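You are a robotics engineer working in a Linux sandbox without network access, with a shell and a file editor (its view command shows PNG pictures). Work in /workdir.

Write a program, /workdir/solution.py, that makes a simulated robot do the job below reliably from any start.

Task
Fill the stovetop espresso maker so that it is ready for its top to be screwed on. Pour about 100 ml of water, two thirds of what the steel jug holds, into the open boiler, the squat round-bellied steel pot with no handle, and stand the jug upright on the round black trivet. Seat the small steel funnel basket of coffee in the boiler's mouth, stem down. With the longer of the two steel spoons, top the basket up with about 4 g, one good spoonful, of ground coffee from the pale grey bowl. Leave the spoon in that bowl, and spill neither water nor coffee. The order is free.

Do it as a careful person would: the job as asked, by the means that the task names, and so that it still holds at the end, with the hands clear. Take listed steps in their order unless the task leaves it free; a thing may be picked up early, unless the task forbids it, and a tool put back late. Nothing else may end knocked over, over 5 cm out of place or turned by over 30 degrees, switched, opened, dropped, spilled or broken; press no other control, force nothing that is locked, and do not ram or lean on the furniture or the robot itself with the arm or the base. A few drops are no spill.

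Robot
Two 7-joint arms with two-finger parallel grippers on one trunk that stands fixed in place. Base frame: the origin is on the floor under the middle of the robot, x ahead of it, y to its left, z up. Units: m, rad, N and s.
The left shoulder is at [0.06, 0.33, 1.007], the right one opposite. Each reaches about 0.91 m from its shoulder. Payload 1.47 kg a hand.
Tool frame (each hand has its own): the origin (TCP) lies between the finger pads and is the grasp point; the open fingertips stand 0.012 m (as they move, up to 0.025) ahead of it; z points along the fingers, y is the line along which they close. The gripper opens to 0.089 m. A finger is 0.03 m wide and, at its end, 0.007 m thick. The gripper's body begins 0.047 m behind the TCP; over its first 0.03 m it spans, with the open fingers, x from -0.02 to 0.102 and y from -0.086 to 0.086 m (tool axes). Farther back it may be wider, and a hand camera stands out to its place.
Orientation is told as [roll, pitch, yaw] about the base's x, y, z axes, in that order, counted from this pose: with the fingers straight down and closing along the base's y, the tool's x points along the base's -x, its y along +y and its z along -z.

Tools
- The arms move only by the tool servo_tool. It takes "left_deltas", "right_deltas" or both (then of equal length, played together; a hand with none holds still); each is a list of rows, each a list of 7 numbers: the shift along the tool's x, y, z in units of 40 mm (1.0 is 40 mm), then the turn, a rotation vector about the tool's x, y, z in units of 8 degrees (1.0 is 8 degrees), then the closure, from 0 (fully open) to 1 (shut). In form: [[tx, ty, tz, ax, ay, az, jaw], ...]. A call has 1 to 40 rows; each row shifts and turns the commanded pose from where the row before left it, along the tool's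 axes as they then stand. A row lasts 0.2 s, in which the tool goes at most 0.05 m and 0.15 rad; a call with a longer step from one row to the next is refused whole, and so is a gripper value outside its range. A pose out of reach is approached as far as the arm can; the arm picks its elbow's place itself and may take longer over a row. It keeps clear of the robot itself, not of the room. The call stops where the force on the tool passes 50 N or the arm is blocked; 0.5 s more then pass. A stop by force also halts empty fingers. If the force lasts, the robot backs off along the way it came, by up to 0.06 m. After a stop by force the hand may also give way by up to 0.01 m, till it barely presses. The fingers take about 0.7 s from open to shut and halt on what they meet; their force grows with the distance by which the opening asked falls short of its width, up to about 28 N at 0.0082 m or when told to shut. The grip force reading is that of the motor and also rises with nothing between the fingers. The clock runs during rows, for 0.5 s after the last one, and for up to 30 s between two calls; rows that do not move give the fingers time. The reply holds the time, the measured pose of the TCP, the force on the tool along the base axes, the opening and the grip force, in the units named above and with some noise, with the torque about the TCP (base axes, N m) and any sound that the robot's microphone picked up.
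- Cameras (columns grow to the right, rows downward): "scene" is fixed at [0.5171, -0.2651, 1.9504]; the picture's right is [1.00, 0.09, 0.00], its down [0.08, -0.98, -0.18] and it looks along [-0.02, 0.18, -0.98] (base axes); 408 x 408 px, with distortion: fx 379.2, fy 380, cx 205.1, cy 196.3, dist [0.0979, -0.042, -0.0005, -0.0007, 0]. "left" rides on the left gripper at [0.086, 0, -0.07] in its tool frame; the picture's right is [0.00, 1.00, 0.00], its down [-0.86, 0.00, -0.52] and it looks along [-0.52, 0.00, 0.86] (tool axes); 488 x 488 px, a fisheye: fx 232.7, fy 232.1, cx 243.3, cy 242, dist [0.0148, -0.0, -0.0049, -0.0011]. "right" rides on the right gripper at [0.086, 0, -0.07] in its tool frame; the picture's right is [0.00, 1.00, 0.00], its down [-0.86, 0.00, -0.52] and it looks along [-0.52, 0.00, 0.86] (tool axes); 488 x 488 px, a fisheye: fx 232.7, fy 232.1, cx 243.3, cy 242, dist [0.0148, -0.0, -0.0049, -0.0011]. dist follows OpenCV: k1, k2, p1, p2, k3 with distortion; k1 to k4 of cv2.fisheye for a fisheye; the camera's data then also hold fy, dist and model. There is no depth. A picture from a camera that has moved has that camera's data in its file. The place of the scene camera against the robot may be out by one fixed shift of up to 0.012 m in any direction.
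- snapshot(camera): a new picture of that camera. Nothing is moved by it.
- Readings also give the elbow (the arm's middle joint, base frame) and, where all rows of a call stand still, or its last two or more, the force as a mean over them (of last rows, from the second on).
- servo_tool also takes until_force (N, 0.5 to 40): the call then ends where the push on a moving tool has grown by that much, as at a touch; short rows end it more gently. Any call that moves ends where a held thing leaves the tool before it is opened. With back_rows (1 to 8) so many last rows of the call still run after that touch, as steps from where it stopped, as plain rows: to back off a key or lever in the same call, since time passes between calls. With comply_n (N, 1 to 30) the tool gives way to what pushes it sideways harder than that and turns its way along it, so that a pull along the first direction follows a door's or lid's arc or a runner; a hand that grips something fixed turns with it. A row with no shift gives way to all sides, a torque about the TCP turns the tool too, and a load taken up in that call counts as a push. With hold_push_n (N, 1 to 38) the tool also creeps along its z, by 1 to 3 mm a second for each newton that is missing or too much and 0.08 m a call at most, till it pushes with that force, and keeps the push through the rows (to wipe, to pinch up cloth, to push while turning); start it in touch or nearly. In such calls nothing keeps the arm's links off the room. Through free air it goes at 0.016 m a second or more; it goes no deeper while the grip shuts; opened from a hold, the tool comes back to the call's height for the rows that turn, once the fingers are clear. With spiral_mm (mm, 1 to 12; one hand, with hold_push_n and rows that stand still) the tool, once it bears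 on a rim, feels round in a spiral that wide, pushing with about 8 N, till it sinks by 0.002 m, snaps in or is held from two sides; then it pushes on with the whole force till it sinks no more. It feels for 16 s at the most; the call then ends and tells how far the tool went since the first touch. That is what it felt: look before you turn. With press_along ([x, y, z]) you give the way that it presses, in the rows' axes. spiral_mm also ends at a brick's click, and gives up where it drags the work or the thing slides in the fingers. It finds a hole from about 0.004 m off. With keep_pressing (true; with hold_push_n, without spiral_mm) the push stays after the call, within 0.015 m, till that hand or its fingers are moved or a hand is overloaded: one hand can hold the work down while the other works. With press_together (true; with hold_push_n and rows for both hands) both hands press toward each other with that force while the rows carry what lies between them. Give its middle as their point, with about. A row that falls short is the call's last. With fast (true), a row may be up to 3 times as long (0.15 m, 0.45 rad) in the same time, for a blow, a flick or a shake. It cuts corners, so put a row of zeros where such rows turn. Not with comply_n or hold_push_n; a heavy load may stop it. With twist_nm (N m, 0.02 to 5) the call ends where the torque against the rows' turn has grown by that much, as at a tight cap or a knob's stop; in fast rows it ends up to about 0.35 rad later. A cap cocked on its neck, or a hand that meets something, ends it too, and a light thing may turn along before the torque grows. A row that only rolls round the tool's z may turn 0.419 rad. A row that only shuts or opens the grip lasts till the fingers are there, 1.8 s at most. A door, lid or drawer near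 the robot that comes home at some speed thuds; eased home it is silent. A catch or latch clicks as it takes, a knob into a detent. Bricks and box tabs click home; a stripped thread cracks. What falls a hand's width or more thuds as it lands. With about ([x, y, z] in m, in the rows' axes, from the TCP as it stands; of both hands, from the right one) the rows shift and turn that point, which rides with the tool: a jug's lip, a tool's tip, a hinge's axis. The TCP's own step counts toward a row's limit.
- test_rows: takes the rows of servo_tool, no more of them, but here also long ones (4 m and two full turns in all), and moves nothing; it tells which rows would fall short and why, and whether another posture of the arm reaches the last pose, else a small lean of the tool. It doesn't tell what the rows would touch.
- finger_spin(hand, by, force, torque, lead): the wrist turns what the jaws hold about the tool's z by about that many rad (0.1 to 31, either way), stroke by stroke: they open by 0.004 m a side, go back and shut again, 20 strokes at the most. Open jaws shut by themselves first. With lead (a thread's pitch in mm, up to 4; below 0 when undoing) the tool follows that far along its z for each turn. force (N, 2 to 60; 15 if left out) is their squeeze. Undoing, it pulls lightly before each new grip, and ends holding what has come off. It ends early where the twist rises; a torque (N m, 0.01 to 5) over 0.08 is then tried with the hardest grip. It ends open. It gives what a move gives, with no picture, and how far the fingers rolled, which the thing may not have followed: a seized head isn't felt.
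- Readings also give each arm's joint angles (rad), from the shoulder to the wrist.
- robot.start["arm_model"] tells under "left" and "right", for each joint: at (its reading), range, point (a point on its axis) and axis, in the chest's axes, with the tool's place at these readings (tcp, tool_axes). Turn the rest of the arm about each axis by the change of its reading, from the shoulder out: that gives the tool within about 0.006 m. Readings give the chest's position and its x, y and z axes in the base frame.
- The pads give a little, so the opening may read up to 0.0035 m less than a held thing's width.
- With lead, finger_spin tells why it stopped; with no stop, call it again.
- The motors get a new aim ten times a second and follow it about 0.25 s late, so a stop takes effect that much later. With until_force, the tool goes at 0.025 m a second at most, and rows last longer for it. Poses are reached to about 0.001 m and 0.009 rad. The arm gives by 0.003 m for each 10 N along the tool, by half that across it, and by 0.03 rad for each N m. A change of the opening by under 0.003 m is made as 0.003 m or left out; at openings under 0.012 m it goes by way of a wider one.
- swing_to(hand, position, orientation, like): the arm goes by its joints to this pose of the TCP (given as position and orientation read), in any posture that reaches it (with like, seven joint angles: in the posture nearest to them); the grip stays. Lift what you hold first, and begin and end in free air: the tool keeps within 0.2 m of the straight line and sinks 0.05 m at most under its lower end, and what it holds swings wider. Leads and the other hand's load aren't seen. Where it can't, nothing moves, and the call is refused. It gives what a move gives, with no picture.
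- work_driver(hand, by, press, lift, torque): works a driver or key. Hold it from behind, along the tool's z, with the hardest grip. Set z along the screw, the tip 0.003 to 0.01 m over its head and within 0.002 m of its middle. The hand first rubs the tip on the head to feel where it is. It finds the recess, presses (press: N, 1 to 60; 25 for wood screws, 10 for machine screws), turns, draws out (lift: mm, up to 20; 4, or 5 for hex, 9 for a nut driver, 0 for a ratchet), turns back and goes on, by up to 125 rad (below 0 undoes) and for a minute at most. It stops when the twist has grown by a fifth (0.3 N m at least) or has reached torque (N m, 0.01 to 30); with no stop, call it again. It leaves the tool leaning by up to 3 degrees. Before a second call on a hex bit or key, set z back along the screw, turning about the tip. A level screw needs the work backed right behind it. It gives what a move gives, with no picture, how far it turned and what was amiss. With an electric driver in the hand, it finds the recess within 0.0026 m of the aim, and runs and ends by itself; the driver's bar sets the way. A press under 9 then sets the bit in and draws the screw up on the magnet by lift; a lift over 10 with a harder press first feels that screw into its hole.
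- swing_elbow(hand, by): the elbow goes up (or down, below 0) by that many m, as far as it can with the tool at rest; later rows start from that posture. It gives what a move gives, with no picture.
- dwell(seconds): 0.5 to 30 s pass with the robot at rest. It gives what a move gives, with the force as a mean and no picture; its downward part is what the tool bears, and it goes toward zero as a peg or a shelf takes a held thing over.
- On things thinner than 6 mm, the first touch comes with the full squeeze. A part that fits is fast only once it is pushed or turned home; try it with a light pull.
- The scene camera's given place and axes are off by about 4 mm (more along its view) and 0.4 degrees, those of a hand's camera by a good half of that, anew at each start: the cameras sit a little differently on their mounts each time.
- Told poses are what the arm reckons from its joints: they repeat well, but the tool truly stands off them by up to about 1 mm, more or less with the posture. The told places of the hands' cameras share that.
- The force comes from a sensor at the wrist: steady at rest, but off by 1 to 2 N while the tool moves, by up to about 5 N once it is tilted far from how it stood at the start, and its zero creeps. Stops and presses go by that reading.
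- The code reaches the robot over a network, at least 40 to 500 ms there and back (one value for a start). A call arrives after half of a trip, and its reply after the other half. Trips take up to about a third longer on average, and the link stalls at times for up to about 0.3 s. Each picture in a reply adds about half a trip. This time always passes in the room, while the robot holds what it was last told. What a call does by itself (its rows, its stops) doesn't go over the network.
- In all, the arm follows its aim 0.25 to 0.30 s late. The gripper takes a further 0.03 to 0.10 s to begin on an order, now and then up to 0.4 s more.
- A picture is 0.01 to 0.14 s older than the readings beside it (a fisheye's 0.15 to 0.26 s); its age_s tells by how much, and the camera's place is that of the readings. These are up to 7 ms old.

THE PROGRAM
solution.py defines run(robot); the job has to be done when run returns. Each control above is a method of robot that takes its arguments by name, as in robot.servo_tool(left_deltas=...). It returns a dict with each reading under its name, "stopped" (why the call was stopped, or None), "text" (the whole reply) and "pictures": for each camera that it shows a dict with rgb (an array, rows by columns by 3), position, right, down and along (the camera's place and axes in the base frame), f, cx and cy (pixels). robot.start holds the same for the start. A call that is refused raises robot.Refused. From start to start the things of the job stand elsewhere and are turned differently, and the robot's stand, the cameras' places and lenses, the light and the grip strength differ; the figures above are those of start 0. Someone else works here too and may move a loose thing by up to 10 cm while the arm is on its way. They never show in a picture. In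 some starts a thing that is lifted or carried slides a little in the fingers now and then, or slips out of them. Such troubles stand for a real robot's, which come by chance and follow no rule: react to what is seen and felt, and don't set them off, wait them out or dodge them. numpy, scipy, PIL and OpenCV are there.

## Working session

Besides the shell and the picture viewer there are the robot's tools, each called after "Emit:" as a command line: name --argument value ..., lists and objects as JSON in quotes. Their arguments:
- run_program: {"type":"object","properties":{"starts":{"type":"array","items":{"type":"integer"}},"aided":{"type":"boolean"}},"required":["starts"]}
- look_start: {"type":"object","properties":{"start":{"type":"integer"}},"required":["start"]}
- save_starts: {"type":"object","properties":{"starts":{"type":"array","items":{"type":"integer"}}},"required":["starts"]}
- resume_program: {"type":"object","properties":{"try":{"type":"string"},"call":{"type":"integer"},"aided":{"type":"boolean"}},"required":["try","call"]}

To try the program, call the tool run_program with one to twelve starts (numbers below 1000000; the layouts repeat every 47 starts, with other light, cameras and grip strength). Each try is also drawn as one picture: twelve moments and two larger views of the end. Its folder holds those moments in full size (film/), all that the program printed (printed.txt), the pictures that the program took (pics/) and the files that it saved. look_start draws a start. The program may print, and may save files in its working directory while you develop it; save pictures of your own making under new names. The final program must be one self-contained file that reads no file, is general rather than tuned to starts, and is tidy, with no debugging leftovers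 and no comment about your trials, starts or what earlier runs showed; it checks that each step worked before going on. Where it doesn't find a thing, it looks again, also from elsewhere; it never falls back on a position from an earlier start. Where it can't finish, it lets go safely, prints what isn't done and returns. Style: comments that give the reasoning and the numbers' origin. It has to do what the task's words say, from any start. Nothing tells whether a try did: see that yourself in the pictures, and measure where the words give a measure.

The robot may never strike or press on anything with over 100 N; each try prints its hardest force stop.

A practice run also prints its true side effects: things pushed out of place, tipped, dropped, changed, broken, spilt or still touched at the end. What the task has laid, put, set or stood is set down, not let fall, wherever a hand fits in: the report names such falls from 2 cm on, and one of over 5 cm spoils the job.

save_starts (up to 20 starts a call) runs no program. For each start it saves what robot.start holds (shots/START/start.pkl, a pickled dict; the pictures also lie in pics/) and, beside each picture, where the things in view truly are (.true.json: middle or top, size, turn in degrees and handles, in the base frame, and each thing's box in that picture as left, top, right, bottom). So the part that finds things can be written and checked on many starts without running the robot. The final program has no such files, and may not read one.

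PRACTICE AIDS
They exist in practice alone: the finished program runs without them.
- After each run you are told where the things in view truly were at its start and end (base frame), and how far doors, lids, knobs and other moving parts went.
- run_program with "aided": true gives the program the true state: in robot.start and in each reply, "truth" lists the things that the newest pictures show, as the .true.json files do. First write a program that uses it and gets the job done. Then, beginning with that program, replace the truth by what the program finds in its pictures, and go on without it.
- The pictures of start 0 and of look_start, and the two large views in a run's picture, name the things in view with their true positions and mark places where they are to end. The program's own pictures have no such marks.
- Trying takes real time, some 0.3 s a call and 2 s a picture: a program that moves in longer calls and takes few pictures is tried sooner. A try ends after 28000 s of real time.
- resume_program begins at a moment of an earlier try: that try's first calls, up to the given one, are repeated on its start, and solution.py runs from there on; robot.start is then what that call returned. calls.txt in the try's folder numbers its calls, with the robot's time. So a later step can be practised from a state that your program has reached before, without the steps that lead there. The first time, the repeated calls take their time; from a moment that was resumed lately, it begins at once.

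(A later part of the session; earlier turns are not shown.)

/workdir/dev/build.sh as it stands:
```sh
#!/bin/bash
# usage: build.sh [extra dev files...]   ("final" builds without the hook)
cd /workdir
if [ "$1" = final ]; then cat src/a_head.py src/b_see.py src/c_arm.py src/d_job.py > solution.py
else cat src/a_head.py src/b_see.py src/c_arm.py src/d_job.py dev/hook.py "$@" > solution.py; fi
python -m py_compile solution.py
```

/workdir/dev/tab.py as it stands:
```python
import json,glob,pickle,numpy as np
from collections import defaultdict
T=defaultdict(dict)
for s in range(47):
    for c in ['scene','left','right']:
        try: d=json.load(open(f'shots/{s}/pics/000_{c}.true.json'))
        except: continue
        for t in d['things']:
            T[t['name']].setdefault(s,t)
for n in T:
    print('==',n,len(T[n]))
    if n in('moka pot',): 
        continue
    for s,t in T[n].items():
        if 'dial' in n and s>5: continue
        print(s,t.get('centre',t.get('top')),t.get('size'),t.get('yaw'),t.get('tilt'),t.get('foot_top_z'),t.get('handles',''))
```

```bash
cd /workdir && time python dev/fake.py 2>&1 | tail -45; python dev/tab.py
```

```text
0  robot 227s pics 25 cpu 1s lifts 1 [] []
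1  robot 221s pics 25 cpu 1s lifts 1 [] []
2  robot 199s pics 21 cpu 1s lifts 0 ['Setback: the left arm has no way to the spoon'] []
3  robot 195s pics 21 cpu 1s lifts 0 ['Setback: the left arm has no way to the spoon'] []
4  robot 208s pics 23 cpu 1s lifts 1 ['Setback: the left arm has no way to the bowl'] []
5  robot 224s pics 25 cpu 1s lifts 1 [] []
6  robot 224s pics 25 cpu 1s lifts 1 [] []
7  robot 194s pics 21 cpu 1s lifts 0 ['Setback: the left arm has no way to the spoon'] ['a view of the boiler: cost 1.97']
8  robot 193s pics 21 cpu 1s lifts 0 ['Setback: the left arm has no way to the spoon'] []
9  robot 198s pics 21 cpu 1s lifts 0 ['Setback: the left arm has no way to the spoon'] []
10  robot 195s pics 21 cpu 1s lifts 0 ['Setback: the left arm has no way to the spoon'] []
12  robot 222s pics 25 cpu 1s lifts 1 [] []
13  robot 195s pics 21 cpu 1s lifts 0 ['Setback: the left arm has no way to the spoon'] []
14  robot 209s pics 23 cpu 1s lifts 1 ['Setback: the left arm has no way to the bowl'] []
15  robot 222s pics 25 cpu 1s lifts 1 [] []
16  robot 219s pics 25 cpu 1s lifts 1 [] []
17  robot 223s pics 25 cpu 1s lifts 1 [] []
18  robot 197s pics 21 cpu 1s lifts 0 ['Setback: the left arm has no way to the spoon'] []
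19  robot 198s pics 21 cpu 1s lifts 0 ['Setback: the left arm has no way to the spoon'] []
20  robot 195s pics 21 cpu 1s lifts 0 ['Setback: the left arm has no way to the spoon'] []
21  robot 194s pics 21 cpu 1s lifts 0 ['Setback: the left arm has no way to the spoon'] []
22  robot 221s pics 25 cpu 1s lifts 1 [] []
23  robot 196s pics 21 cpu 1s lifts 0 ['Setback: the left arm has no way to the spoon'] []
24  robot 224s pics 25 cpu 1s lifts 1 [] []
25  robot 196s pics 21 cpu 1s lifts 0 ['Setback: the left arm has no way to the spoon'] ['a view of the boiler: cost 1.98']
26  robot 223s pics 25 cpu 1s lifts 1 [] []
27  robot 199s pics 21 cpu 1s lifts 0 ['Setback: the left arm has no way to the spoon'] []
28  robot 196s pics 21 cpu 1s lifts 0 ['Setback: the left arm has no way to the spoon'] []
29  robot 193s pics 21 cpu 1s lifts 0 ['Setback: the left arm has no way to the spoon'] []
30  robot 225s pics 25 cpu 1s lifts 1 [] []
31  robot 196s pics 21 cpu 1s lifts 0 ['Setback: the left arm has no way to the spoon'] []
32  robot 192s pics 21 cpu 1s lifts 0 ['Setback: the left arm has no way to the spoon'] []
33  robot 198s pics 21 cpu 1s lifts 0 ['Setback: the left arm has no way to the spoon'] []
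34  robot 201s pics 21 cpu 1s lifts 0 ['Setback: the left arm has no way to the spoon'] []
35  robot 198s pics 21 cpu 1s lifts 0 ['Setback: the left arm has no way to the spoon'] []
36  robot 193s pics 21 cpu 1s lifts 0 ['Setback: the left arm has no way to the spoon'] []
37  robot 30s pics 3 cpu 0s lifts 0 ['Setback: the right arm has no way to the boiler'] []
38  robot 219s pics 25 cpu 1s lifts 1 [] []
39  robot 198s pics 21 cpu 1s lifts 0 ['Setback: the left arm has no way to the spoon'] []
== steel milk jug 39
0 [0.426, -0.146, 0.965] [0.125, 0.086, 0.11] -81.0 0 [0.91, 1.02] [[0.436, -0.206, 0.98]]
1 [0.407, -0.163, 0.965] [0.125, 0.086, 0.11] -68.0 0 [0.91, 1.02] [[0.429, -0.219, 0.98]]
2 [0.443, -0.116, 0.965] [0.125, 0.086, 0.11] -159.0 0 [0.91, 1.02] [[0.386, -0.138, 0.98]]
3 [0.418, -0.132, 0.965] [0.125, 0.086, 0.11] -117.0 0 [0.91, 1.02] [[0.391, -0.187, 0.98]]
4 [0.437, -0.137, 0.965] [0.125, 0.086, 0.11] 178.0 0 [0.91, 1.02] [[0.376, -0.135, 0.98]]
5 [0.448, -0.283, 0.965] [0.125, 0.086, 0.11] 119.0 0 [0.91, 1.02] [[0.418, -0.23, 0.98]]
6 [0.335, -0.065, 0.965] [0.125, 0.086, 0.11] 179.0 0 [0.91, 1.02] [[0.274, -0.063, 0.98]]
7 [0.395, -0.306, 0.965] [0.125, 0.086, 0.11] -111.0 0 [0.91, 1.02] [[0.373, -0.363, 0.98]]
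8 [0.405, -0.15, 0.965] [0.125, 0.086, 0.11] 48.0 0 [0.91, 1.02] [[0.446, -0.105, 0.98]]
9 [0.423, -0.295, 0.965] [0.125, 0.086, 0.11] 11.0 0 [0.91, 1.02] [[0.482, -0.283, 0.98]]
10 [0.494, -0.254, 0.965] [0.125, 0.086, 0.11] -45.0 0 [0.91, 1.02] [[0.537, -0.297, 0.98]]
12 [0.389, -0.053, 0.965] [0.125, 0.086, 0.11] 142.0 0 [0.91, 1.02] [[0.34, -0.016, 0.98]]
13 [0.359, -0.131, 0.965] [0.125, 0.086, 0.11] 136.0 0 [0.91, 1.02] [[0.315, -0.089, 0.98]]
14 [0.375, 0.072, 0.965] [0.125, 0.086, 0.11] -26.0 0 [0.91, 1.02] [[0.43, 0.045, 0.98]]
15 [0.526, -0.101, 0.965] [0.125, 0.086, 0.11] -106.0 0 [0.91, 1.02] [[0.509, -0.159, 0.98]]
16 [0.345, -0.155, 0.965] [0.125, 0.086, 0.11] -12.0 0 [0.91, 1.02] [[0.404, -0.168, 0.98]]
17 [0.365, -0.215, 0.965] [0.125, 0.086, 0.11] 177.0 0 [0.91, 1.02] [[0.304, -0.212, 0.98]]
18 [0.522, -0.164, 0.965] [0.125, 0.086, 0.11] -90.0 0 [0.91, 1.02] [[0.522, -0.225, 0.98]]
19 [0.432, -0.143, 0.965] [0.125, 0.086, 0.11] -173.0 0 [0.91, 1.02] [[0.372, -0.15, 0.98]]
20 [0.403, -0.264, 0.965] [0.125, 0.086, 0.11] 34.0 0 [0.91, 1.02] [[0.453, -0.229, 0.98]]
21 [0.51, -0.231, 0.965] [0.125, 0.086, 0.11] 18.0 0 [0.91, 1.02] [[0.568, -0.212, 0.98]]
22 [0.488, -0.315, 0.965] [0.125, 0.086, 0.11] -36.0 0 [0.91, 1.02] [[0.537, -0.35, 0.98]]
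23 [0.482, -0.074, 0.965] [0.125, 0.086, 0.11] -111.0 0 [0.91, 1.02] [[0.461, -0.131, 0.98]]
24 [0.439, -0.045, 0.965] [0.125, 0.086, 0.11] 76.0 0 [0.91, 1.02] [[0.454, 0.014, 0.98]]
25 [0.363, -0.133, 0.965] [0.125, 0.086, 0.11] -111.0 0 [0.91, 1.02] [[0.341, -0.19, 0.98]]
26 [0.488, -0.315, 0.965] [0.125, 0.086, 0.11] 122.0 0 [0.91, 1.02] [[0.456, -0.263, 0.98]]
27 [0.403, 0.045, 0.965] [0.125, 0.086, 0.11] 173.0 0 [0.91, 1.02] [[0.343, 0.053, 0.98]]
28 [0.491, -0.351, 0.965] [0.125, 0.086, 0.11] 70.0 0 [0.91, 1.02] [[0.512, -0.294, 0.98]]
29 [0.386, -0.112, 0.965] [0.125, 0.086, 0.11] 99.0 0 [0.91, 1.02] [[0.377, -0.052, 0.98]]
30 [0.358, -0.184, 0.965] [0.125, 0.086, 0.11] 127.0 0 [0.91, 1.02] [[0.321, -0.135, 0.98]]
31 [0.416, -0.354, 0.965] [0.125, 0.086, 0.11] 156.0 0 [0.91, 1.02] [[0.361, -0.329, 0.98]]
32 [0.319, -0.136, 0.965] [0.125, 0.086, 0.11] -4.0 0 [0.91, 1.02] [[0.38, -0.14, 0.98]]
33 [0.503, -0.278, 0.965] [0.125, 0.086, 0.11] 152.0 0 [0.91, 1.02] [[0.449, -0.249, 0.98]]
34 [0.366, -0.211, 0.965] [0.125, 0.086, 0.11] -167.0 0 [0.91, 1.02] [[0.306, -0.225, 0.98]]
35 [0.506, -0.186, 0.965] [0.125, 0.086, 0.11] 34.0 0 [0.91, 1.02] [[0.556, -0.152, 0.98]]
36 [0.34, -0.052, 0.965] [0.125, 0.086, 0.11] -39.0 0 [0.91, 1.02] [[0.388, -0.09, 0.98]]
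37 [0.497, -0.087, 0.965] [0.125, 0.086, 0.11] -11.0 0 [0.91, 1.02] [[0.557, -0.099, 0.98]]
38 [0.376, -0.188, 0.965] [0.125, 0.086, 0.11] -12.0 0 [0.91, 1.02] [[0.435, -0.201, 0.98]]
39 [0.458, -0.223, 0.965] [0.125, 0.086, 0.11] -126.0 0 [0.91, 1.02] [[0.423, -0.272, 0.98]]
== espresso maker boiler 39
0 [0.597, 0.173, 0.945] [0.104, 0.102, 0.068] -92.0 1 [0.91, 0.98] 
1 [0.415, 0.137, 0.944] [0.104, 0.102, 0.068] -46.0 0 [0.91, 0.978] 
2 [0.386, 0.037, 0.944] [0.104, 0.102, 0.068] 170.0 0 [0.91, 0.978] 
3 [0.528, 0.084, 0.944] [0.104, 0.102, 0.068] -103.0 0 [0.91, 0.978] 
4 [0.469, 0.062, 0.944] [0.104, 0.102, 0.068] 130.0 0 [0.91, 0.978] 
5 [0.56, 0.072, 0.944] [0.104, 0.102, 0.068] -131.0 0 [0.91, 0.978] 
6 [0.376, 0.193, 0.944] [0.104, 0.102, 0.068] 136.0 0 [0.91, 0.978] 
7 [0.533, -0.02, 0.944] [0.104, 0.102, 0.068] -135.0 0 [0.91, 0.978] 
8 [0.525, 0.072, 0.944] [0.104, 0.102, 0.068] -108.0 0 [0.91, 0.978] 
9 [0.372, -0.025, 0.944] [0.104, 0.102, 0.068] -88.0 0 [0.91, 0.978] 
10 [0.455, 0.265, 0.944] [0.104, 0.102, 0.068] 87.0 0 [0.91, 0.978] 
12 [0.548, 0.167, 0.945] [0.104, 0.102, 0.068] -90.0 1 [0.91, 0.98] 
13 [0.396, 0.11, 0.944] [0.104, 0.102, 0.068] 15.0 0 [0.91, 0.978] 
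14 [0.461, 0.305, 0.944] [0.104, 0.102, 0.068] 10.0 0 [0.91, 0.978] 
15 [0.359, 0.064, 0.944] [0.104, 0.102, 0.068] -112.0 0 [0.91, 0.978] 
16 [0.336, 0.097, 0.944] [0.104, 0.102, 0.068] -179.0 0 [0.91, 0.978] 
17 [0.411, 0.11, 0.944] [0.104, 0.102, 0.068] -83.0 0 [0.91, 0.978] 
18 [0.55, 0.06, 0.944] [0.104, 0.102, 0.068] -67.0 0 [0.91, 0.978] 
19 [0.529, 0.012, 0.944] [0.104, 0.102, 0.068] -2.0 0 [0.91, 0.978] 
20 [0.419, 0.213, 0.944] [0.104, 0.102, 0.068] 67.0 0 [0.91, 0.978] 
21 [0.553, -0.071, 0.944] [0.104, 0.102, 0.068] 28.0 0 [0.91, 0.978] 
22 [0.582, 0.011, 0.944] [0.104, 0.102, 0.068] -110.0 0 [0.91, 0.978] 
23 [0.348, 0.179, 0.944] [0.104, 0.102, 0.068] 23.0 0 [0.91, 0.978] 
24 [0.5, 0.093, 0.944] [0.104, 0.102, 0.068] 1.0 0 [0.91, 0.978] 
25 [0.527, -0.054, 0.944] [0.104, 0.102, 0.068] -53.0 0 [0.91, 0.978] 
26 [0.372, 0.063, 0.944] [0.104, 0.102, 0.068] 16.0 0 [0.91, 0.978] 
27 [0.548, 0.118, 0.945] [0.104, 0.102, 0.068] -90.0 1 [0.91, 0.98] 
28 [0.381, 0.001, 0.944] [0.104, 0.102, 0.068] -156.0 0 [0.91, 0.978] 
29 [0.431, 0.098, 0.944] [0.104, 0.102, 0.068] -73.0 0 [0.91, 0.978] 
30 [0.437, 0.13, 0.944] [0.104, 0.102, 0.068] 89.0 0 [0.91, 0.978] 
31 [0.433, 0.011, 0.944] [0.104, 0.102, 0.068] 159.0 0 [0.91, 0.978] 
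32 [0.416, 0.023, 0.944] [0.104, 0.102, 0.068] 125.0 0 [0.91, 0.978] 
33 [0.445, 0.134, 0.944] [0.104, 0.102, 0.068] 16.0 0 [0.91, 0.978] 
34 [0.458, 0.077, 0.944] [0.104, 0.102, 0.068] -121.0 0 [0.91, 0.978] 
35 [0.499, 0.265, 0.944] [0.104, 0.102, 0.068] -110.0 0 [0.91, 0.978] 
36 [0.498, 0.067, 0.945] [0.104, 0.102, 0.068] -90.0 1 [0.91, 0.98] 
37 [0.44, 0.374, 0.944] [0.104, 0.102, 0.068] -90.0 0 [0.91, 0.978] 
38 [0.37, -0.035, 0.944] [0.104, 0.102, 0.068] 125.0 0 [0.91, 0.978] 
39 [0.532, 0.112, 0.944] [0.104, 0.102, 0.068] 92.0 0 [0.91, 0.978] 
== trivet 39
0 [0.647, -0.35, 0.928] [0.122, 0.122] -114.0 None None 
1 [0.662, -0.316, 0.928] [0.122, 0.122] 116.0 None None 
2 [0.634, -0.306, 0.928] [0.122, 0.122] 169.0 None None 
3 [0.655, -0.284, 0.928] [0.122, 0.122] 134.0 None None 
4 [0.593, -0.341, 0.928] [0.122, 0.122] -26.0 None None 
5 [0.667, -0.31, 0.928] [0.122, 0.122] -1.0 None None 
6 [0.614, -0.385, 0.928] [0.122, 0.122] -77.0 None None 
7 [0.667, -0.335, 0.928] [0.122, 0.122] -83.0 None None 
8 [0.701, -0.253, 0.928] [0.122, 0.122] 179.0 None None 
9 [0.678, -0.374, 0.928] [0.122, 0.122] 83.0 None None 
10 [0.719, -0.332, 0.928] [0.122, 0.122] -163.0 None None 
12 [0.592, -0.283, 0.928] [0.122, 0.122] -160.0 None None 
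13 [0.607, -0.369, 0.928] [0.122, 0.122] -64.0 None None 
14 [0.608, -0.321, 0.928] [0.122, 0.122] 78.0 None None 
15 [0.611, -0.307, 0.928] [0.122, 0.122] 5.0 None None 
16 [0.562, -0.252, 0.928] [0.122, 0.122] -122.0 None None 
17 [0.579, -0.307, 0.928] [0.122, 0.122] 110.0 None None 
18 [0.697, -0.382, 0.928] [0.122, 0.122] -90.0 None None 
19 [0.635, -0.377, 0.928] [0.122, 0.122] 9.0 None None 
20 [0.623, -0.33, 0.928] [0.122, 0.122] -179.0 None None 
21 [0.709, -0.382, 0.928] [0.122, 0.122] 101.0 None None 
22 [0.708, -0.42, 0.928] [0.122, 0.122] -179.0 None None 
23 [0.612, -0.336, 0.928] [0.122, 0.122] 141.0 None None 
24 [0.66, -0.326, 0.928] [0.122, 0.122] 167.0 None None 
25 [0.643, -0.327, 0.928] [0.122, 0.122] -49.0 None None 
26 [0.674, -0.362, 0.928] [0.122, 0.122] -97.0 None None 
27 [0.603, -0.336, 0.928] [0.122, 0.122] 52.0 None None 
28 [0.698, -0.38, 0.928] [0.122, 0.122] -5.0 None None 
29 [0.626, -0.346, 0.928] [0.122, 0.122] 52.0 None None 
30 [0.615, -0.292, 0.928] [0.122, 0.122] -53.0 None None 
31 [0.644, -0.332, 0.928] [0.122, 0.122] 10.0 None None 
32 [0.568, -0.378, 0.928] [0.122, 0.122] 9.0 None None 
33 [0.722, -0.24, 0.928] [0.122, 0.122] -83.0 None None 
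34 [0.584, -0.345, 0.928] [0.122, 0.122] -86.0 None None 
35 [0.698, -0.33, 0.928] [0.122, 0.122] 87.0 None None 
36 [0.566, -0.382, 0.928] [0.122, 0.122] -175.0 None None 
37 [0.632, -0.275, 0.928] [0.122, 0.122] 10.0 None None 
38 [0.559, -0.399, 0.928] [0.122, 0.122] 153.0 None None 
39 [0.639, -0.24, 0.928] [0.122, 0.122] -3.0 None None 
== coffee funnel basket 39
0 [0.461, 0.003, 0.941] [0.068, 0.068, 0.063] -103.0 0 [0.91, 0.973] 
1 [0.381, -0.019, 0.941] [0.068, 0.068, 0.063] -84.0 0 [0.91, 0.973] 
2 [0.517, 0.387, 0.941] [0.068, 0.068, 0.063] -57.0 0 [0.91, 0.973] 
3 [0.543, 0.387, 0.941] [0.068, 0.068, 0.063] -19.0 0 [0.91, 0.973] 
4 [0.427, 0.293, 0.941] [0.068, 0.068, 0.063] 85.0 0 [0.91, 0.973] 
5 [0.565, 0.241, 0.941] [0.068, 0.068, 0.063] -151.0 0 [0.91, 0.973] 
6 [0.345, 0.362, 0.941] [0.068, 0.068, 0.063] 173.0 0 [0.91, 0.973] 
7 [0.523, 0.337, 0.941] [0.068, 0.068, 0.063] -179.0 0 [0.91, 0.973] 
8 [0.55, 0.267, 0.941] [0.068, 0.068, 0.063] -7.0 0 [0.91, 0.973] 
9 [0.459, 0.318, 0.941] [0.068, 0.068, 0.063] 134.0 0 [0.91, 0.973] 
10 [0.405, 0.104, 0.941] [0.068, 0.068, 0.063] -26.0 0 [0.91, 0.973] 
12 [0.423, 0.407, 0.941] [0.068, 0.068, 0.063] 104.0 0 [0.91, 0.973] 
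13 [0.408, 0.353, 0.941] [0.068, 0.068, 0.063] -62.0 0 [0.91, 0.973] 
14 [0.541, 0.186, 0.941] [0.068, 0.068, 0.063] -1.0 0 [0.91, 0.973] 
15 [0.522, 0.226, 0.941] [0.068, 0.068, 0.063] 143.0 0 [0.91, 0.973] 
16 [0.395, 0.309, 0.941] [0.068, 0.068, 0.063] -65.0 0 [0.91, 0.973] 
17 [0.453, 0.43, 0.941] [0.068, 0.068, 0.063] -104.0 0 [0.91, 0.973] 
18 [0.45, 0.42, 0.941] [0.068, 0.068, 0.063] -163.0 0 [0.91, 0.973] 
19 [0.468, 0.191, 0.941] [0.068, 0.068, 0.063] 58.0 0 [0.91, 0.973] 
20 [0.376, -0.015, 0.941] [0.068, 0.068, 0.063] -77.0 0 [0.91, 0.973] 
21 [0.402, 0.103, 0.941] [0.068, 0.068, 0.063] -141.0 0 [0.91, 0.973] 
22 [0.438, 0.037, 0.941] [0.068, 0.068, 0.063] 138.0 0 [0.91, 0.973] 
23 [0.38, 0.315, 0.941] [0.068, 0.068, 0.063] 19.0 0 [0.91, 0.973] 
24 [0.488, 0.401, 0.941] [0.068, 0.068, 0.063] 64.0 0 [0.91, 0.973] 
25 [0.393, 0.419, 0.941] [0.068, 0.068, 0.063] -145.0 0 [0.91, 0.973] 
26 [0.444, 0.204, 0.941] [0.068, 0.068, 0.063] -23.0 0 [0.91, 0.973] 
27 [0.493, 0.395, 0.941] [0.068, 0.068, 0.063] 131.0 0 [0.91, 0.973] 
28 [0.509, 0.361, 0.941] [0.068, 0.068, 0.063] -95.0 0 [0.91, 0.973] 
29 [0.496, 0.372, 0.941] [0.068, 0.068, 0.063] 44.0 0 [0.91, 0.973] 
30 [0.346, 0.423, 0.941] [0.068, 0.068, 0.063] 124.0 0 [0.91, 0.973] 
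31 [0.306, -0.007, 0.941] [0.068, 0.068, 0.063] 125.0 0 [0.91, 0.973] 
32 [0.381, 0.367, 0.941] [0.068, 0.068, 0.063] 35.0 0 [0.91, 0.973] 
33 [0.479, 0.359, 0.941] [0.068, 0.068, 0.063] -18.0 0 [0.91, 0.973] 
34 [0.426, 0.349, 0.941] [0.068, 0.068, 0.063] -66.0 0 [0.91, 0.973] 
35 [0.39, 0.057, 0.941] [0.068, 0.068, 0.063] -158.0 0 [0.91, 0.973] 
36 [0.356, 0.186, 0.941] [0.068, 0.068, 0.063] -158.0 0 [0.91, 0.973] 
37 [0.409, 0.081, 0.941] [0.068, 0.068, 0.063] -54.0 0 [0.91, 0.973] 
38 [0.359, 0.303, 0.941] [0.068, 0.068, 0.063] 148.0 0 [0.91, 0.973] 
39 [0.415, 0.431, 0.941] [0.068, 0.068, 0.063] -47.0 0 [0.91, 0.973] 
== moka pot 39
== spoon 39
0 [0.853, -0.054, 0.921] [0.189, 0.039, 0.018] -31.0 0 [0.912, 0.93] [[0.83, -0.041, 0.92]]
1 [0.714, -0.006, 0.921] [0.189, 0.039, 0.018] -72.0 0 [0.912, 0.93] [[0.706, 0.019, 0.92]]
2 [0.706, -0.053, 0.921] [0.189, 0.039, 0.018] 70.0 0 [0.912, 0.93] [[0.697, -0.078, 0.92]]
3 [0.697, 0.024, 0.921] [0.189, 0.039, 0.018] -111.0 0 [0.912, 0.93] [[0.706, 0.049, 0.92]]
4 [0.742, 0.076, 0.921] [0.189, 0.039, 0.018] -33.0 0 [0.912, 0.93] [[0.72, 0.09, 0.92]]
5 [0.8, -0.078, 0.921] [0.189, 0.039, 0.018] -72.0 0 [0.912, 0.93] [[0.792, -0.053, 0.92]]
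6 [0.624, -0.06, 0.921] [0.189, 0.039, 0.018] 19.0 0 [0.912, 0.93] [[0.599, -0.069, 0.921]]
7 [0.681, -0.058, 0.921] [0.189, 0.039, 0.018] 77.0 0 [0.912, 0.93] [[0.675, -0.084, 0.92]]
8 [0.763, 0.03, 0.921] [0.189, 0.039, 0.018] 151.0 0 [0.912, 0.93] [[0.786, 0.017, 0.92]]
9 [0.691, -0.094, 0.921] [0.189, 0.039, 0.018] 126.0 0 [0.912, 0.93] [[0.707, -0.115, 0.92]]
10 [0.827, -0.122, 0.921] [0.189, 0.039, 0.018] 1.0 0 [0.912, 0.93] [[0.801, -0.123, 0.92]]
12 [0.644, -0.022, 0.921] [0.189, 0.039, 0.018] -62.0 0 [0.912, 0.93] [[0.631, 0.001, 0.92]]
13 [0.655, -0.13, 0.921] [0.189, 0.039, 0.018] 104.0 0 [0.912, 0.93] [[0.661, -0.156, 0.92]]
14 [0.77, -0.013, 0.921] [0.189, 0.039, 0.018] 4.0 0 [0.912, 0.93] [[0.744, -0.015, 0.92]]
15 [0.735, -0.047, 0.921] [0.189, 0.039, 0.018] -95.0 0 [0.912, 0.93] [[0.737, -0.021, 0.92]]
16 [0.609, 0.014, 0.921] [0.189, 0.039, 0.018] -8.0 0 [0.912, 0.93] [[0.583, 0.017, 0.921]]
17 [0.729, -0.021, 0.921] [0.189, 0.039, 0.018] -78.0 0 [0.912, 0.93] [[0.724, 0.005, 0.92]]
18 [0.837, -0.07, 0.921] [0.189, 0.039, 0.018] 143.0 0 [0.912, 0.93] [[0.858, -0.086, 0.92]]
19 [0.739, -0.149, 0.921] [0.189, 0.039, 0.018] -152.0 0 [0.912, 0.93] [[0.762, -0.137, 0.92]]
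20 [0.716, -0.101, 0.921] [0.189, 0.039, 0.018] 44.0 0 [0.912, 0.93] [[0.697, -0.119, 0.92]]
21 [0.767, -0.123, 0.921] [0.189, 0.039, 0.018] -83.0 0 [0.912, 0.93] [[0.764, -0.097, 0.92]]
22 [0.716, -0.136, 0.921] [0.189, 0.039, 0.018] -9.0 0 [0.912, 0.93] [[0.69, -0.132, 0.921]]
23 [0.644, 0.02, 0.921] [0.189, 0.039, 0.018] 85.0 0 [0.912, 0.93] [[0.642, -0.006, 0.92]]
24 [0.748, -0.092, 0.921] [0.189, 0.039, 0.018] 17.0 0 [0.912, 0.93] [[0.723, -0.1, 0.92]]
25 [0.829, -0.097, 0.921] [0.189, 0.039, 0.018] 160.0 0 [0.912, 0.93] [[0.854, -0.106, 0.92]]
26 [0.636, -0.115, 0.921] [0.189, 0.039, 0.018] -74.0 0 [0.912, 0.93] [[0.628, -0.09, 0.92]]
27 [0.801, -0.09, 0.921] [0.189, 0.039, 0.018] 125.0 0 [0.912, 0.93] [[0.816, -0.111, 0.92]]
28 [0.786, -0.135, 0.921] [0.189, 0.039, 0.018] 21.0 0 [0.912, 0.93] [[0.761, -0.145, 0.92]]
29 [0.845, -0.079, 0.921] [0.189, 0.039, 0.018] 133.0 0 [0.912, 0.93] [[0.863, -0.098, 0.92]]
30 [0.786, 0.023, 0.921] [0.189, 0.039, 0.018] -66.0 0 [0.912, 0.93] [[0.775, 0.047, 0.92]]
31 [0.711, -0.119, 0.921] [0.189, 0.039, 0.018] 154.0 0 [0.912, 0.93] [[0.735, -0.131, 0.92]]
32 [0.645, -0.019, 0.921] [0.189, 0.039, 0.018] 172.0 0 [0.912, 0.93] [[0.671, -0.023, 0.92]]
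33 [0.729, 0.135, 0.921] [0.189, 0.039, 0.018] -168.0 0 [0.912, 0.93] [[0.755, 0.141, 0.92]]
34 [0.762, -0.049, 0.921] [0.189, 0.039, 0.018] 169.0 0 [0.912, 0.93] [[0.788, -0.054, 0.92]]
35 [0.694, -0.025, 0.921] [0.189, 0.039, 0.018] 101.0 0 [0.912, 0.93] [[0.699, -0.051, 0.92]]
36 [0.764, -0.127, 0.921] [0.189, 0.039, 0.018] 28.0 0 [0.912, 0.93] [[0.741, -0.14, 0.92]]
37 [0.804, -0.046, 0.921] [0.189, 0.039, 0.018] -62.0 0 [0.912, 0.93] [[0.791, -0.023, 0.92]]
38 [0.61, 0.011, 0.921] [0.189, 0.039, 0.018] -75.0 0 [0.912, 0.93] [[0.603, 0.036, 0.92]]
39 [0.785, -0.059, 0.921] [0.189, 0.039, 0.018] 175.0 0 [0.912, 0.93] [[0.811, -0.061, 0.92]]
== cereal bowl 39
0 [0.792, 0.152, 0.942] [0.13, 0.128, 0.06] 68.0 0 [0.912, 0.972] 
1 [0.746, 0.282, 0.942] [0.13, 0.128, 0.06] -175.0 0 [0.912, 0.972] 
2 [0.676, 0.221, 0.942] [0.13, 0.128, 0.06] -110.0 0 [0.912, 0.972] 
3 [0.758, 0.262, 0.942] [0.13, 0.128, 0.06] -30.0 0 [0.912, 0.972] 
4 [0.755, 0.249, 0.942] [0.13, 0.128, 0.06] 15.0 0 [0.912, 0.972] 
5 [0.767, 0.263, 0.942] [0.13, 0.128, 0.06] 7.0 0 [0.912, 0.972] 
6 [0.664, 0.22, 0.942] [0.13, 0.128, 0.06] -153.0 0 [0.912, 0.972] 
7 [0.752, 0.175, 0.942] [0.13, 0.128, 0.06] -147.0 0 [0.912, 0.972] 
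8 [0.838, 0.333, 0.942] [0.13, 0.128, 0.06] 167.0 0 [0.912, 0.972] 
9 [0.738, 0.177, 0.942] [0.13, 0.128, 0.06] -129.0 0 [0.912, 0.972] 
10 [0.763, 0.159, 0.942] [0.13, 0.128, 0.06] 104.0 0 [0.912, 0.972] 
12 [0.731, 0.166, 0.942] [0.13, 0.128, 0.06] 75.0 0 [0.912, 0.972] 
13 [0.616, 0.194, 0.942] [0.13, 0.128, 0.06] -100.0 0 [0.912, 0.972] 
14 [0.681, 0.282, 0.942] [0.13, 0.128, 0.06] -138.0 0 [0.912, 0.972] 
15 [0.696, 0.228, 0.942] [0.13, 0.128, 0.06] -10.0 0 [0.912, 0.972] 
16 [0.646, 0.235, 0.942] [0.13, 0.128, 0.06] 112.0 0 [0.912, 0.972] 
17 [0.609, 0.186, 0.942] [0.13, 0.128, 0.06] 102.0 0 [0.912, 0.972] 
18 [0.741, 0.239, 0.942] [0.13, 0.128, 0.06] -64.0 0 [0.912, 0.972] 
19 [0.721, 0.224, 0.942] [0.13, 0.128, 0.06] -149.0 0 [0.912, 0.972] 
20 [0.734, 0.149, 0.942] [0.13, 0.128, 0.06] -59.0 0 [0.912, 0.972] 
21 [0.804, 0.067, 0.942] [0.13, 0.128, 0.06] -73.0 0 [0.912, 0.972] 
22 [0.74, 0.226, 0.942] [0.13, 0.128, 0.06] -17.0 0 [0.912, 0.972] 
23 [0.653, 0.253, 0.942] [0.13, 0.128, 0.06] 53.0 0 [0.912, 0.972] 
24 [0.829, 0.137, 0.942] [0.13, 0.128, 0.06] 90.0 0 [0.912, 0.972] 
25 [0.692, 0.154, 0.942] [0.13, 0.128, 0.06] 119.0 0 [0.912, 0.972] 
26 [0.706, 0.109, 0.942] [0.13, 0.128, 0.06] 126.0 0 [0.912, 0.972] 
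27 [0.688, 0.273, 0.942] [0.13, 0.128, 0.06] -128.0 0 [0.912, 0.972] 
28 [0.667, 0.223, 0.942] [0.13, 0.128, 0.06] 125.0 0 [0.912, 0.972] 
29 [0.758, 0.167, 0.942] [0.13, 0.128, 0.06] 120.0 0 [0.912, 0.972] 
30 [0.693, 0.298, 0.942] [0.13, 0.128, 0.06] -141.0 0 [0.912, 0.972] 
31 [0.612, 0.144, 0.942] [0.13, 0.128, 0.06] -152.0 0 [0.912, 0.972] 
32 [0.691, 0.201, 0.942] [0.13, 0.128, 0.06] -15.0 0 [0.912, 0.972] 
33 [0.715, 0.304, 0.942] [0.13, 0.128, 0.06] 14.0 0 [0.912, 0.972] 
34 [0.669, 0.156, 0.942] [0.13, 0.128, 0.06] 2.0 0 [0.912, 0.972] 
35 [0.763, 0.166, 0.942] [0.13, 0.128, 0.06] 4.0 0 [0.912, 0.972] 
36 [0.775, 0.227, 0.942] [0.13, 0.128, 0.06] 80.0 0 [0.912, 0.972] 
37 [0.721, 0.178, 0.942] [0.13, 0.128, 0.06] -24.0 0 [0.912, 0.972] 
38 [0.614, 0.23, 0.942] [0.13, 0.128, 0.06] 29.0 0 [0.912, 0.972] 
39 [0.743, 0.244, 0.942] [0.13, 0.128, 0.06] -95.0 0 [0.912, 0.972] 
== oven temperature dial 5
0 [0.375, 0.03, 0.802] None None None None [[0.372, 0.03, 0.802]]
== oven mode dial 1
== sponge 1
38 [0.61, -0.58, 0.926] None None None None 
real	0m46.263s
user	0m45.886s
sys	0m0.284s
```

```bash
cd /workdir && dev/build.sh
```

```text
(no output)
```

Emit:
run_program --starts '[1,6,0]' --aided true

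```text
start 1: the program ran to its end; ended at 204 s after 138 calls; force stops 0; side effects: coffee spoon is still touched; picture: runs/013_start1/film.png
truly, at the start (base frame, m): steel milk jug middle [0.407, -0.163, 0.965], turned -68.0 degrees; espresso maker boiler middle [0.415, 0.137, 0.944], turned -46.0 degrees; trivet top [0.662, -0.316, 0.928], turned 116.0 degrees; coffee funnel basket middle [0.381, -0.019, 0.941], turned -84.0 degrees; moka pot top [0.415, 0.137, 0.914], turned -46.0 degrees; spoon middle [0.714, -0.006, 0.921], turned -72.0 degrees; cereal bowl middle [0.746, 0.282, 0.942], turned -175.0 degrees; trivet middle [0.662, -0.316, 0.919], turned 116.0 degrees
truly, at the end (base frame, m): steel milk jug middle [0.652, -0.337, 0.983], turned -89.0 degrees; espresso maker boiler middle [0.415, 0.137, 0.944], turned -46.0 degrees; trivet top [0.662, -0.316, 0.928], turned 116.0 degrees; coffee funnel basket middle [0.415, 0.137, 0.948], turned -66.0 degrees; moka pot top [0.415, 0.137, 0.914], turned -46.0 degrees; spoon middle [0.707, 0.328, 1.006], turned -50.0 degrees; cereal bowl middle [0.746, 0.282, 0.942], turned -175.0 degrees; swing-top jar lid middle [0.973, 0.404, 1.019], turned to 192.0 degrees (shut 0.0, open 192.0); espresso maker lid middle [0.91, 0.122, 1.029], turned to -0.0 degrees (shut 0.0, open 108.0); espresso maker top middle [0.91, 0.121, 0.972], turned -90.0 degrees; espresso cup middle [0.75, 0.67, 0.938], turned 110.0 degrees; swing-top coffee jar middle [1.009, 0.297, 0.977], turned -71.0 degrees; swing-top jar clasp middle [1.031, 0.231, 1.005], turned to 33.0 degrees (shut 0.0, open 75.0); teaspoon middle [0.73, 0.775, 0.917], turned 5.0 degrees; sugar bowl middle [0.885, 0.745, 0.942],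 turned -90.0 degrees
truly, parts that move: espresso maker lid turns from 0 (shut) to 108 (open) degrees: -0 at the start, -0 to -0 on the way, -0 at the end; rear right ring knob turns from 0 (shut) to 285 (open) degrees: 0 at the start, 0 to 0 on the way, 0 at the end; swing-top jar lid turns from 0 (shut) to 192 (open) degrees: 192 at the start, 192 to 192 on the way, 192 at the end; swing-top jar clasp turns from 0 (shut) to 75 (open) degrees: 33 at the start, 33 to 33 on the way, 33 at the end
float64(-2.39), np.float64(-2.69)]
tilt 78.50900441726128 poured 102.41250424736663
[81 t=123] pour  (350.0s real)
[81 t=123] plan the trivet: cost 0.62 note  q [ 0.89  0.45  0.31  1.37 -0.99  1.67  1.95] -> [ 0.07  0.45 -0.01  1.36 -0.1   1.33  1.63] (0.1s real)
   [86 t=132.8] stopped: stopped in row 12 (right hand): the force on the tool changed by as much as was asked; the commanded pose now 
borne 0.33000000000000007 0.9967
   [88 t=135.4] stopped: stopped in row 4 (right hand): the force on the tool changed by as much as was asked; the commanded pose now l
borne 0.44999999999999973 0.9966
   [90 t=137.8] stopped: stopped in row 4 (right hand): the force on the tool changed by as much as was asked; the commanded pose now l
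borne 0.5 0.9969
   [92 t=140.2] stopped: stopped in row 4 (right hand): the force on the tool changed by as much as was asked; the commanded pose now l
borne 0.2599999999999998 0.9967
   [94 t=142.7] stopped: stopped in row 4 (right hand): the force on the tool changed by as much as was asked; the commanded pose now l
borne 0.4299999999999997 0.9967
   [96 t=145.1] stopped: stopped in row 4 (right hand): the force on the tool changed by as much as was asked; the commanded pose now l
borne 0.48999999999999977 0.9964
[100 t=149] plan its rest: cost 0.04 note  q [-0.56 -0.51  0.    1.77  0.    1.88  2.06] -> [-0.56 -0.51  0.    1.77  0.    1.88  2.06] (0.0s real)
[101 t=151] stand_jug  (41.7s real)
[102 t=153] plan the basket: cost 0.08 note  q [ 0.83  0.01 -0.    1.56  0.    1.57 -0.52] -> [ 0.83  0.   -0.    1.98  0.    1.15 -0.52] (0.0s real)
[113 t=167] plan the boiler: cost 0.71 note  q [ 0.62 -0.03  0.19  1.78  0.    1.39 -0.53] -> [ 0.47 -0.24  0.02  2.21  0.01  1.17 -0.53] (0.0s real)
   [119 t=176.5] stopped: stopped in row 17 (left hand): the force on the tool changed by as much as was asked; the commanded pose now l
seat short by 0.0022000000000000908
[123 t=179] seat_basket  (49.0s real)
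[124 t=181] plan the spoon: cost 0.07 note  q [ 0.2   0.4   0.12  1.28  0.58  1.1  -1.13] -> [ 0.19  0.6   0.17  1.48  0.7   0.75 -1.39] (0.0s real)
   [129 t=188.4] stopped: stopped in row 10 (left hand): the force on the tool changed by as much as was asked; the commanded pose now l
[133 t=192] lift_spoon  (14.5s real)
[133 t=192] take_spoon  (14.5s real)
[133 t=192] plan the bowl: cost 0.53 note -49.0 q [ 0.18  0.55  0.17  1.39  0.62  0.87 -1.27] -> [-0.28  0.26  0.08  1.74  0.75  0.92 -1.46] (0.1s real)
[138 t=204] scoop  (33.0s real)

start 6: the program ran to its end; ended at 234 s after 141 calls; force stops 0; side effects: coffee spoon is still touched; picture: runs/013_start6/film.png
truly, at the start (base frame, m): steel milk jug middle [0.335, -0.065, 0.965], turned 179.0 degrees; espresso maker boiler middle [0.376, 0.193, 0.944], turned 136.0 degrees; trivet top [0.614, -0.385, 0.928], turned -77.0 degrees; coffee funnel basket middle [0.345, 0.362, 0.941], turned 173.0 degrees; moka pot top [0.376, 0.193, 0.914], turned 136.0 degrees; spoon middle [0.624, -0.06, 0.921], turned 19.0 degrees; cereal bowl middle [0.664, 0.22, 0.942], turned -153.0 degrees
truly, at the end (base frame, m): steel milk jug middle [0.617, -0.364, 0.983], turned 83.0 degrees; espresso maker boiler middle [0.376, 0.193, 0.944], turned 136.0 degrees; trivet top [0.614, -0.385, 0.928], turned -77.0 degrees; coffee funnel basket middle [0.376, 0.193, 0.948], turned 170.0 degrees; moka pot top [0.376, 0.193, 0.914], turned 136.0 degrees; spoon middle [0.643, 0.163, 1.01], turned 54.0 degrees; cereal bowl middle [0.664, 0.22, 0.942], turned -153.0 degrees; espresso maker lid middle [0.86, 0.072, 1.029], turned to -0.0 degrees (shut 0.0, open 108.0); espresso maker top middle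 [0.86, 0.071, 0.972], turned -90.0 degrees; swing-top coffee jar middle [0.959, 0.247, 0.977], turned -71.0 degrees; swing-top jar clasp middle [0.981, 0.181, 1.005], turned to 33.0 degrees (shut 0.0, open 75.0); swing-top jar lid middle [0.923, 0.354, 1.019], turned to 192.0 degrees (shut 0.0, open 192.0); sponge middle [0.61, -0.58, 0.926]; trivet middle [0.614, -0.385, 0.919], turned -77.0 degrees
truly, parts that move: espresso maker lid turns from 0 (shut) to 108 (open) degrees: -0 at the start, -0 to -0 on the way, -0 at the end; swing-top jar clasp turns from 0 (shut) to 75 (open) degrees: 33 at the start, 33 to 33 on the way, 33 at the end; swing-top jar lid turns from 0 (shut) to 192 (open) degrees: 192 at the start, 192 to 192 on the way, 192 at the end
e commanded pose now l
borne -0.1299999999999999 0.9992
   [94 t=160.2] stopped: stopped in row 4 (right hand): the force on the tool changed by as much as was asked; the commanded pose now l
borne -0.09999999999999964 0.9992
   [96 t=163.2] stopped: stopped in row 4 (right hand): the force on the tool changed by as much as was asked; the commanded pose now l
borne 0.010000000000000231 0.9992
[100 t=168] plan its rest: cost 0.07 note  q [-0.56 -0.5   0.    1.77 -0.    1.88 -2.13] -> [-0.56 -0.5   0.    1.77 -0.    1.88 -2.13] (0.0s real)
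[101 t=170] stand_jug  (47.2s real)
[102 t=172] plan the basket: cost 0.24 note  q [ 1.08 -0.91 -0.62  2.08 -0.49  1.84 -0.93] -> [ 1.01 -1.05 -0.79  2.51 -0.67  1.53 -0.89] (0.0s real)
[113 t=186] plan the boiler: cost 0.76 note  q [ 1.   -0.94 -0.65  2.28 -0.51  1.68 -0.94] -> [ 1.21 -0.58 -0.66  2.37 -0.36  1.27 -0.71] (0.0s real)
   [119 t=196.8] stopped: stopped in row 16 (left hand): the force on the tool changed by as much as was asked; the commanded pose now l
seat short by 0.0042000000000000925
[123 t=200] seat_basket  (57.6s real)
[124 t=202] plan the spoon: cost 0.16 note  q [ 0.58  0.4   0.38  1.26 -0.83  1.32  1.38] -> [ 0.57  0.53  0.32  1.57 -1.    1.    1.7 ] (0.0s real)
[128 t=210] plan the spoon: cost 0.06 note  q [ 0.62  0.4   0.37  1.27 -0.82  1.29  1.35] -> [ 0.66  0.67  0.3   1.36 -0.99  1.03  1.62] (0.0s real)
   [133 t=217.2] stopped: stopped in row 9 (left hand): the force on the tool changed by as much as was asked; the commanded pose now li
[137 t=221] lift_spoon  (37.9s real)
[137 t=221] take_spoon  (37.9s real)
[137 t=221] plan the bowl: cost 0.51 note 65.0 q [ 0.69  0.6   0.28  1.28 -0.9   1.11  1.48] -> [ 0.54  0.46  0.07  1.38 -0.72  1.47  1.87] (0.1s real)
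Traceback (most recent call last):
  File "solution.py", line 817, in run
    try: _run(spy)
         ~~~~^^^^^
  File "solution.py", line 769, in run
    job.scoop()
    ~~~~~~~~~^^
  File "solution.py", line 806, in g
    t = _tm.time(); r = f(self, *a, **k); extra = ''
                        ~^^^^^^^^^^^^^^^
  File "solution.py", line 758, in scoop
    self.carry(arm, route[1:], speed=0.03, spin=0.25)
    ~~~~~~~~~~^^^^^^^^^^^^^^^^^^^^^^^^^^^^^^^^^^^^^^^
  File "solution.py", line 535, in carry
    self.check_grip(arm)
    ~~~~~~~~~~~~~~~^^^^^
  File "solution.py", line 531, in check_grip
    raise Setback(f'the {name} is not in the fingers (opening {arm.gap:.3f})')
<run_path>.Setback: the spoon is not in the fingers (opening 0.003)

start 0: the program ran to its end; ended at 36 s after 20 calls; force stops 0; side effects: spilled 18 ml or g; something was spilt; picture: runs/013_start0/film.png
truly, at the start (base frame, m): steel milk jug middle [0.426, -0.146, 0.965], turned -81.0 degrees; espresso maker boiler middle [0.597, 0.173, 0.945], turned -92.0 degrees; trivet top [0.647, -0.35, 0.928], turned -114.0 degrees; coffee funnel basket middle [0.461, 0.003, 0.941], turned -103.0 degrees; moka pot top [0.598, 0.173, 0.915], turned -92.0 degrees; spoon middle [0.853, -0.054, 0.921], turned -31.0 degrees; cereal bowl middle [0.792, 0.152, 0.942], turned 68.0 degrees; oven temperature dial middle [0.375, 0.03, 0.802], turned to 0.0 degrees (shut 0.0, open 260.0)
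truly, at the end (base frame, m): steel milk jug middle [0.453, -0.12, 0.976], turned -84.0 degrees; espresso maker boiler middle [0.597, 0.173, 0.945], turned -92.0 degrees; trivet top [0.647, -0.35, 0.928], turned -114.0 degrees; coffee funnel basket middle [0.461, 0.003, 0.941], turned -103.0 degrees; moka pot top [0.598, 0.173, 0.915], turned -92.0 degrees; spoon middle [0.853, -0.054, 0.921], turned -31.0 degrees; cereal bowl middle [0.792, 0.152, 0.942], turned 68.0 degrees; trivet middle [0.647, -0.35, 0.919], turned -114.0 degrees
truly, parts that move: oven temperature dial turns from 0 (shut) to 260 (open) degrees: 0 at the start, 0 to 0 on the way, 0 at the end; espresso maker lid turns from 0 (shut) to 108 (open) degrees: -0 at the start, -0 to -0 on the way, -0 at the end; oven mode dial turns from 0 (shut) to 270 (open) degrees: 0 at the start, 0 to 0 on the way, 0 at the end
[0 t=0] plan its rest: cost 0.07 note  q [ 0.14 -0.58 -0.38  1.76 -0.22  1.92 -2.36] -> [ 0.14 -0.58 -0.38  1.76 -0.22  1.92 -2.36] (0.0s real)
[3 t=6] plan its rest: cost 0.10 note  q [ 0.14 -0.58 -0.39  1.76 -0.22  1.92  0.26] -> [ 0.14 -0.58 -0.39  1.76 -0.22  1.92  0.26] (0.0s real)
[6 t=14] survey  (18.7s real)
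[6 t=14] plan the jug: cost 0.12 note  q [ 0.51 -0.19  0.    1.78 -0.    1.55  1.92] -> [ 0.51 -0.18  0.    2.22 -0.    1.1   1.92] (0.0s real)
   [11 t=24.3] stopped: stopped in row 22 (right hand): the force on the tool changed by as much as was asked; the commanded pose now 
jug weight 3.46
[16 t=31] lift_jug  (21.8s real)
[16 t=31] plan the boiler: cost 1.23 note 88.0 q [ 0.47 -0.22  0.03  2.08  0.01  1.27  1.92] -> [-0.19  1.47  1.58  1.5   0.47  0.25 -1.93] (0.1s real)
[16 t=31] plan a view of the boiler: cost 0.08 note 180.0 q [ 0.87 -0.86 -0.39  2.35 -0.37  1.18 -0.49] -> [ 0.86 -0.87 -0.4   2.39 -0.38  1.15 -0.49] (0.3s real)
   [20 t=36.4] stopped: stopped in row 8 (right hand): the held thing left the tool; the commanded pose is now the measured one
Traceback (most recent call last):
  File "solution.py", line 817, in run
    try: _run(spy)
         ~~~~^^^^^
  File "solution.py", line 765, in run
    job.pour()
    ~~~~~~~~^^
  File "solution.py", line 806, in g
    t = _tm.time(); r = f(self, *a, **k); extra = ''
                        ~^^^^^^^^^^^^^^^
  File "solution.py", line 608, in pour
    self.carry(arm, plan.route[:5], speed=0.12, spin=0.45)
    ~~~~~~~~~~^^^^^^^^^^^^^^^^^^^^^^^^^^^^^^^^^^^^^^^^^^^^
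  File "solution.py", line 534, in carry
    arm.go(route, **pace)
    ~~~~~~^^^^^^^^^^^^^^^
  File "solution.py", line 291, in go
    raise Setback(f'the {self.side} hand was stopped: {self.reply["stopped"]}')
<run_path>.Setback: the right hand was stopped: stopped in row 8 (right hand): the held thing left the tool; the commanded pose is now the measured one
```

```bash
cd /workdir; ls runs
```

```text
003_start0
004_start16
005_start15
006_start15
007_start16
008_start16
009_start16
010_start16
011_start16
012_start16
013_start0
013_start1
013_start6
```

```bash
cd /workdir && cut -c1-260 runs/013_start0/calls.txt; ls runs/013_start0 runs/013_start0/film
```

```text
1 2.3 s swing_to
2 6.0 s swing_to
3 6.1 s snapshot
4 9.2 s swing_to
5 13.6 s swing_to
6 13.7 s snapshot
7 16.9 s swing_to
8 18.4 s servo_tool
9 18.5 s snapshot
10 19.4 s servo_tool
11 24.3 s servo_tool
12 25.1 s servo_tool
13 26.2 s dwell
14 28.0 s servo_tool
15 29.5 s servo_tool
16 30.6 s dwell
17 32.7 s swing_to
18 34.4 s servo_tool
19 34.5 s snapshot
20 36.4 s servo_tool
runs/013_start0:
calls.txt
film
film.png
pics
printed.txt
solution.py

runs/013_start0/film:
00_0s.png
01_6s.png
02_6s.png
03_14s.png
04_19s.png
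05_19s.png
06_25s.png
07_25s.png
08_31s.png
09_36s.png
10_36s.png
11_36s.png
```

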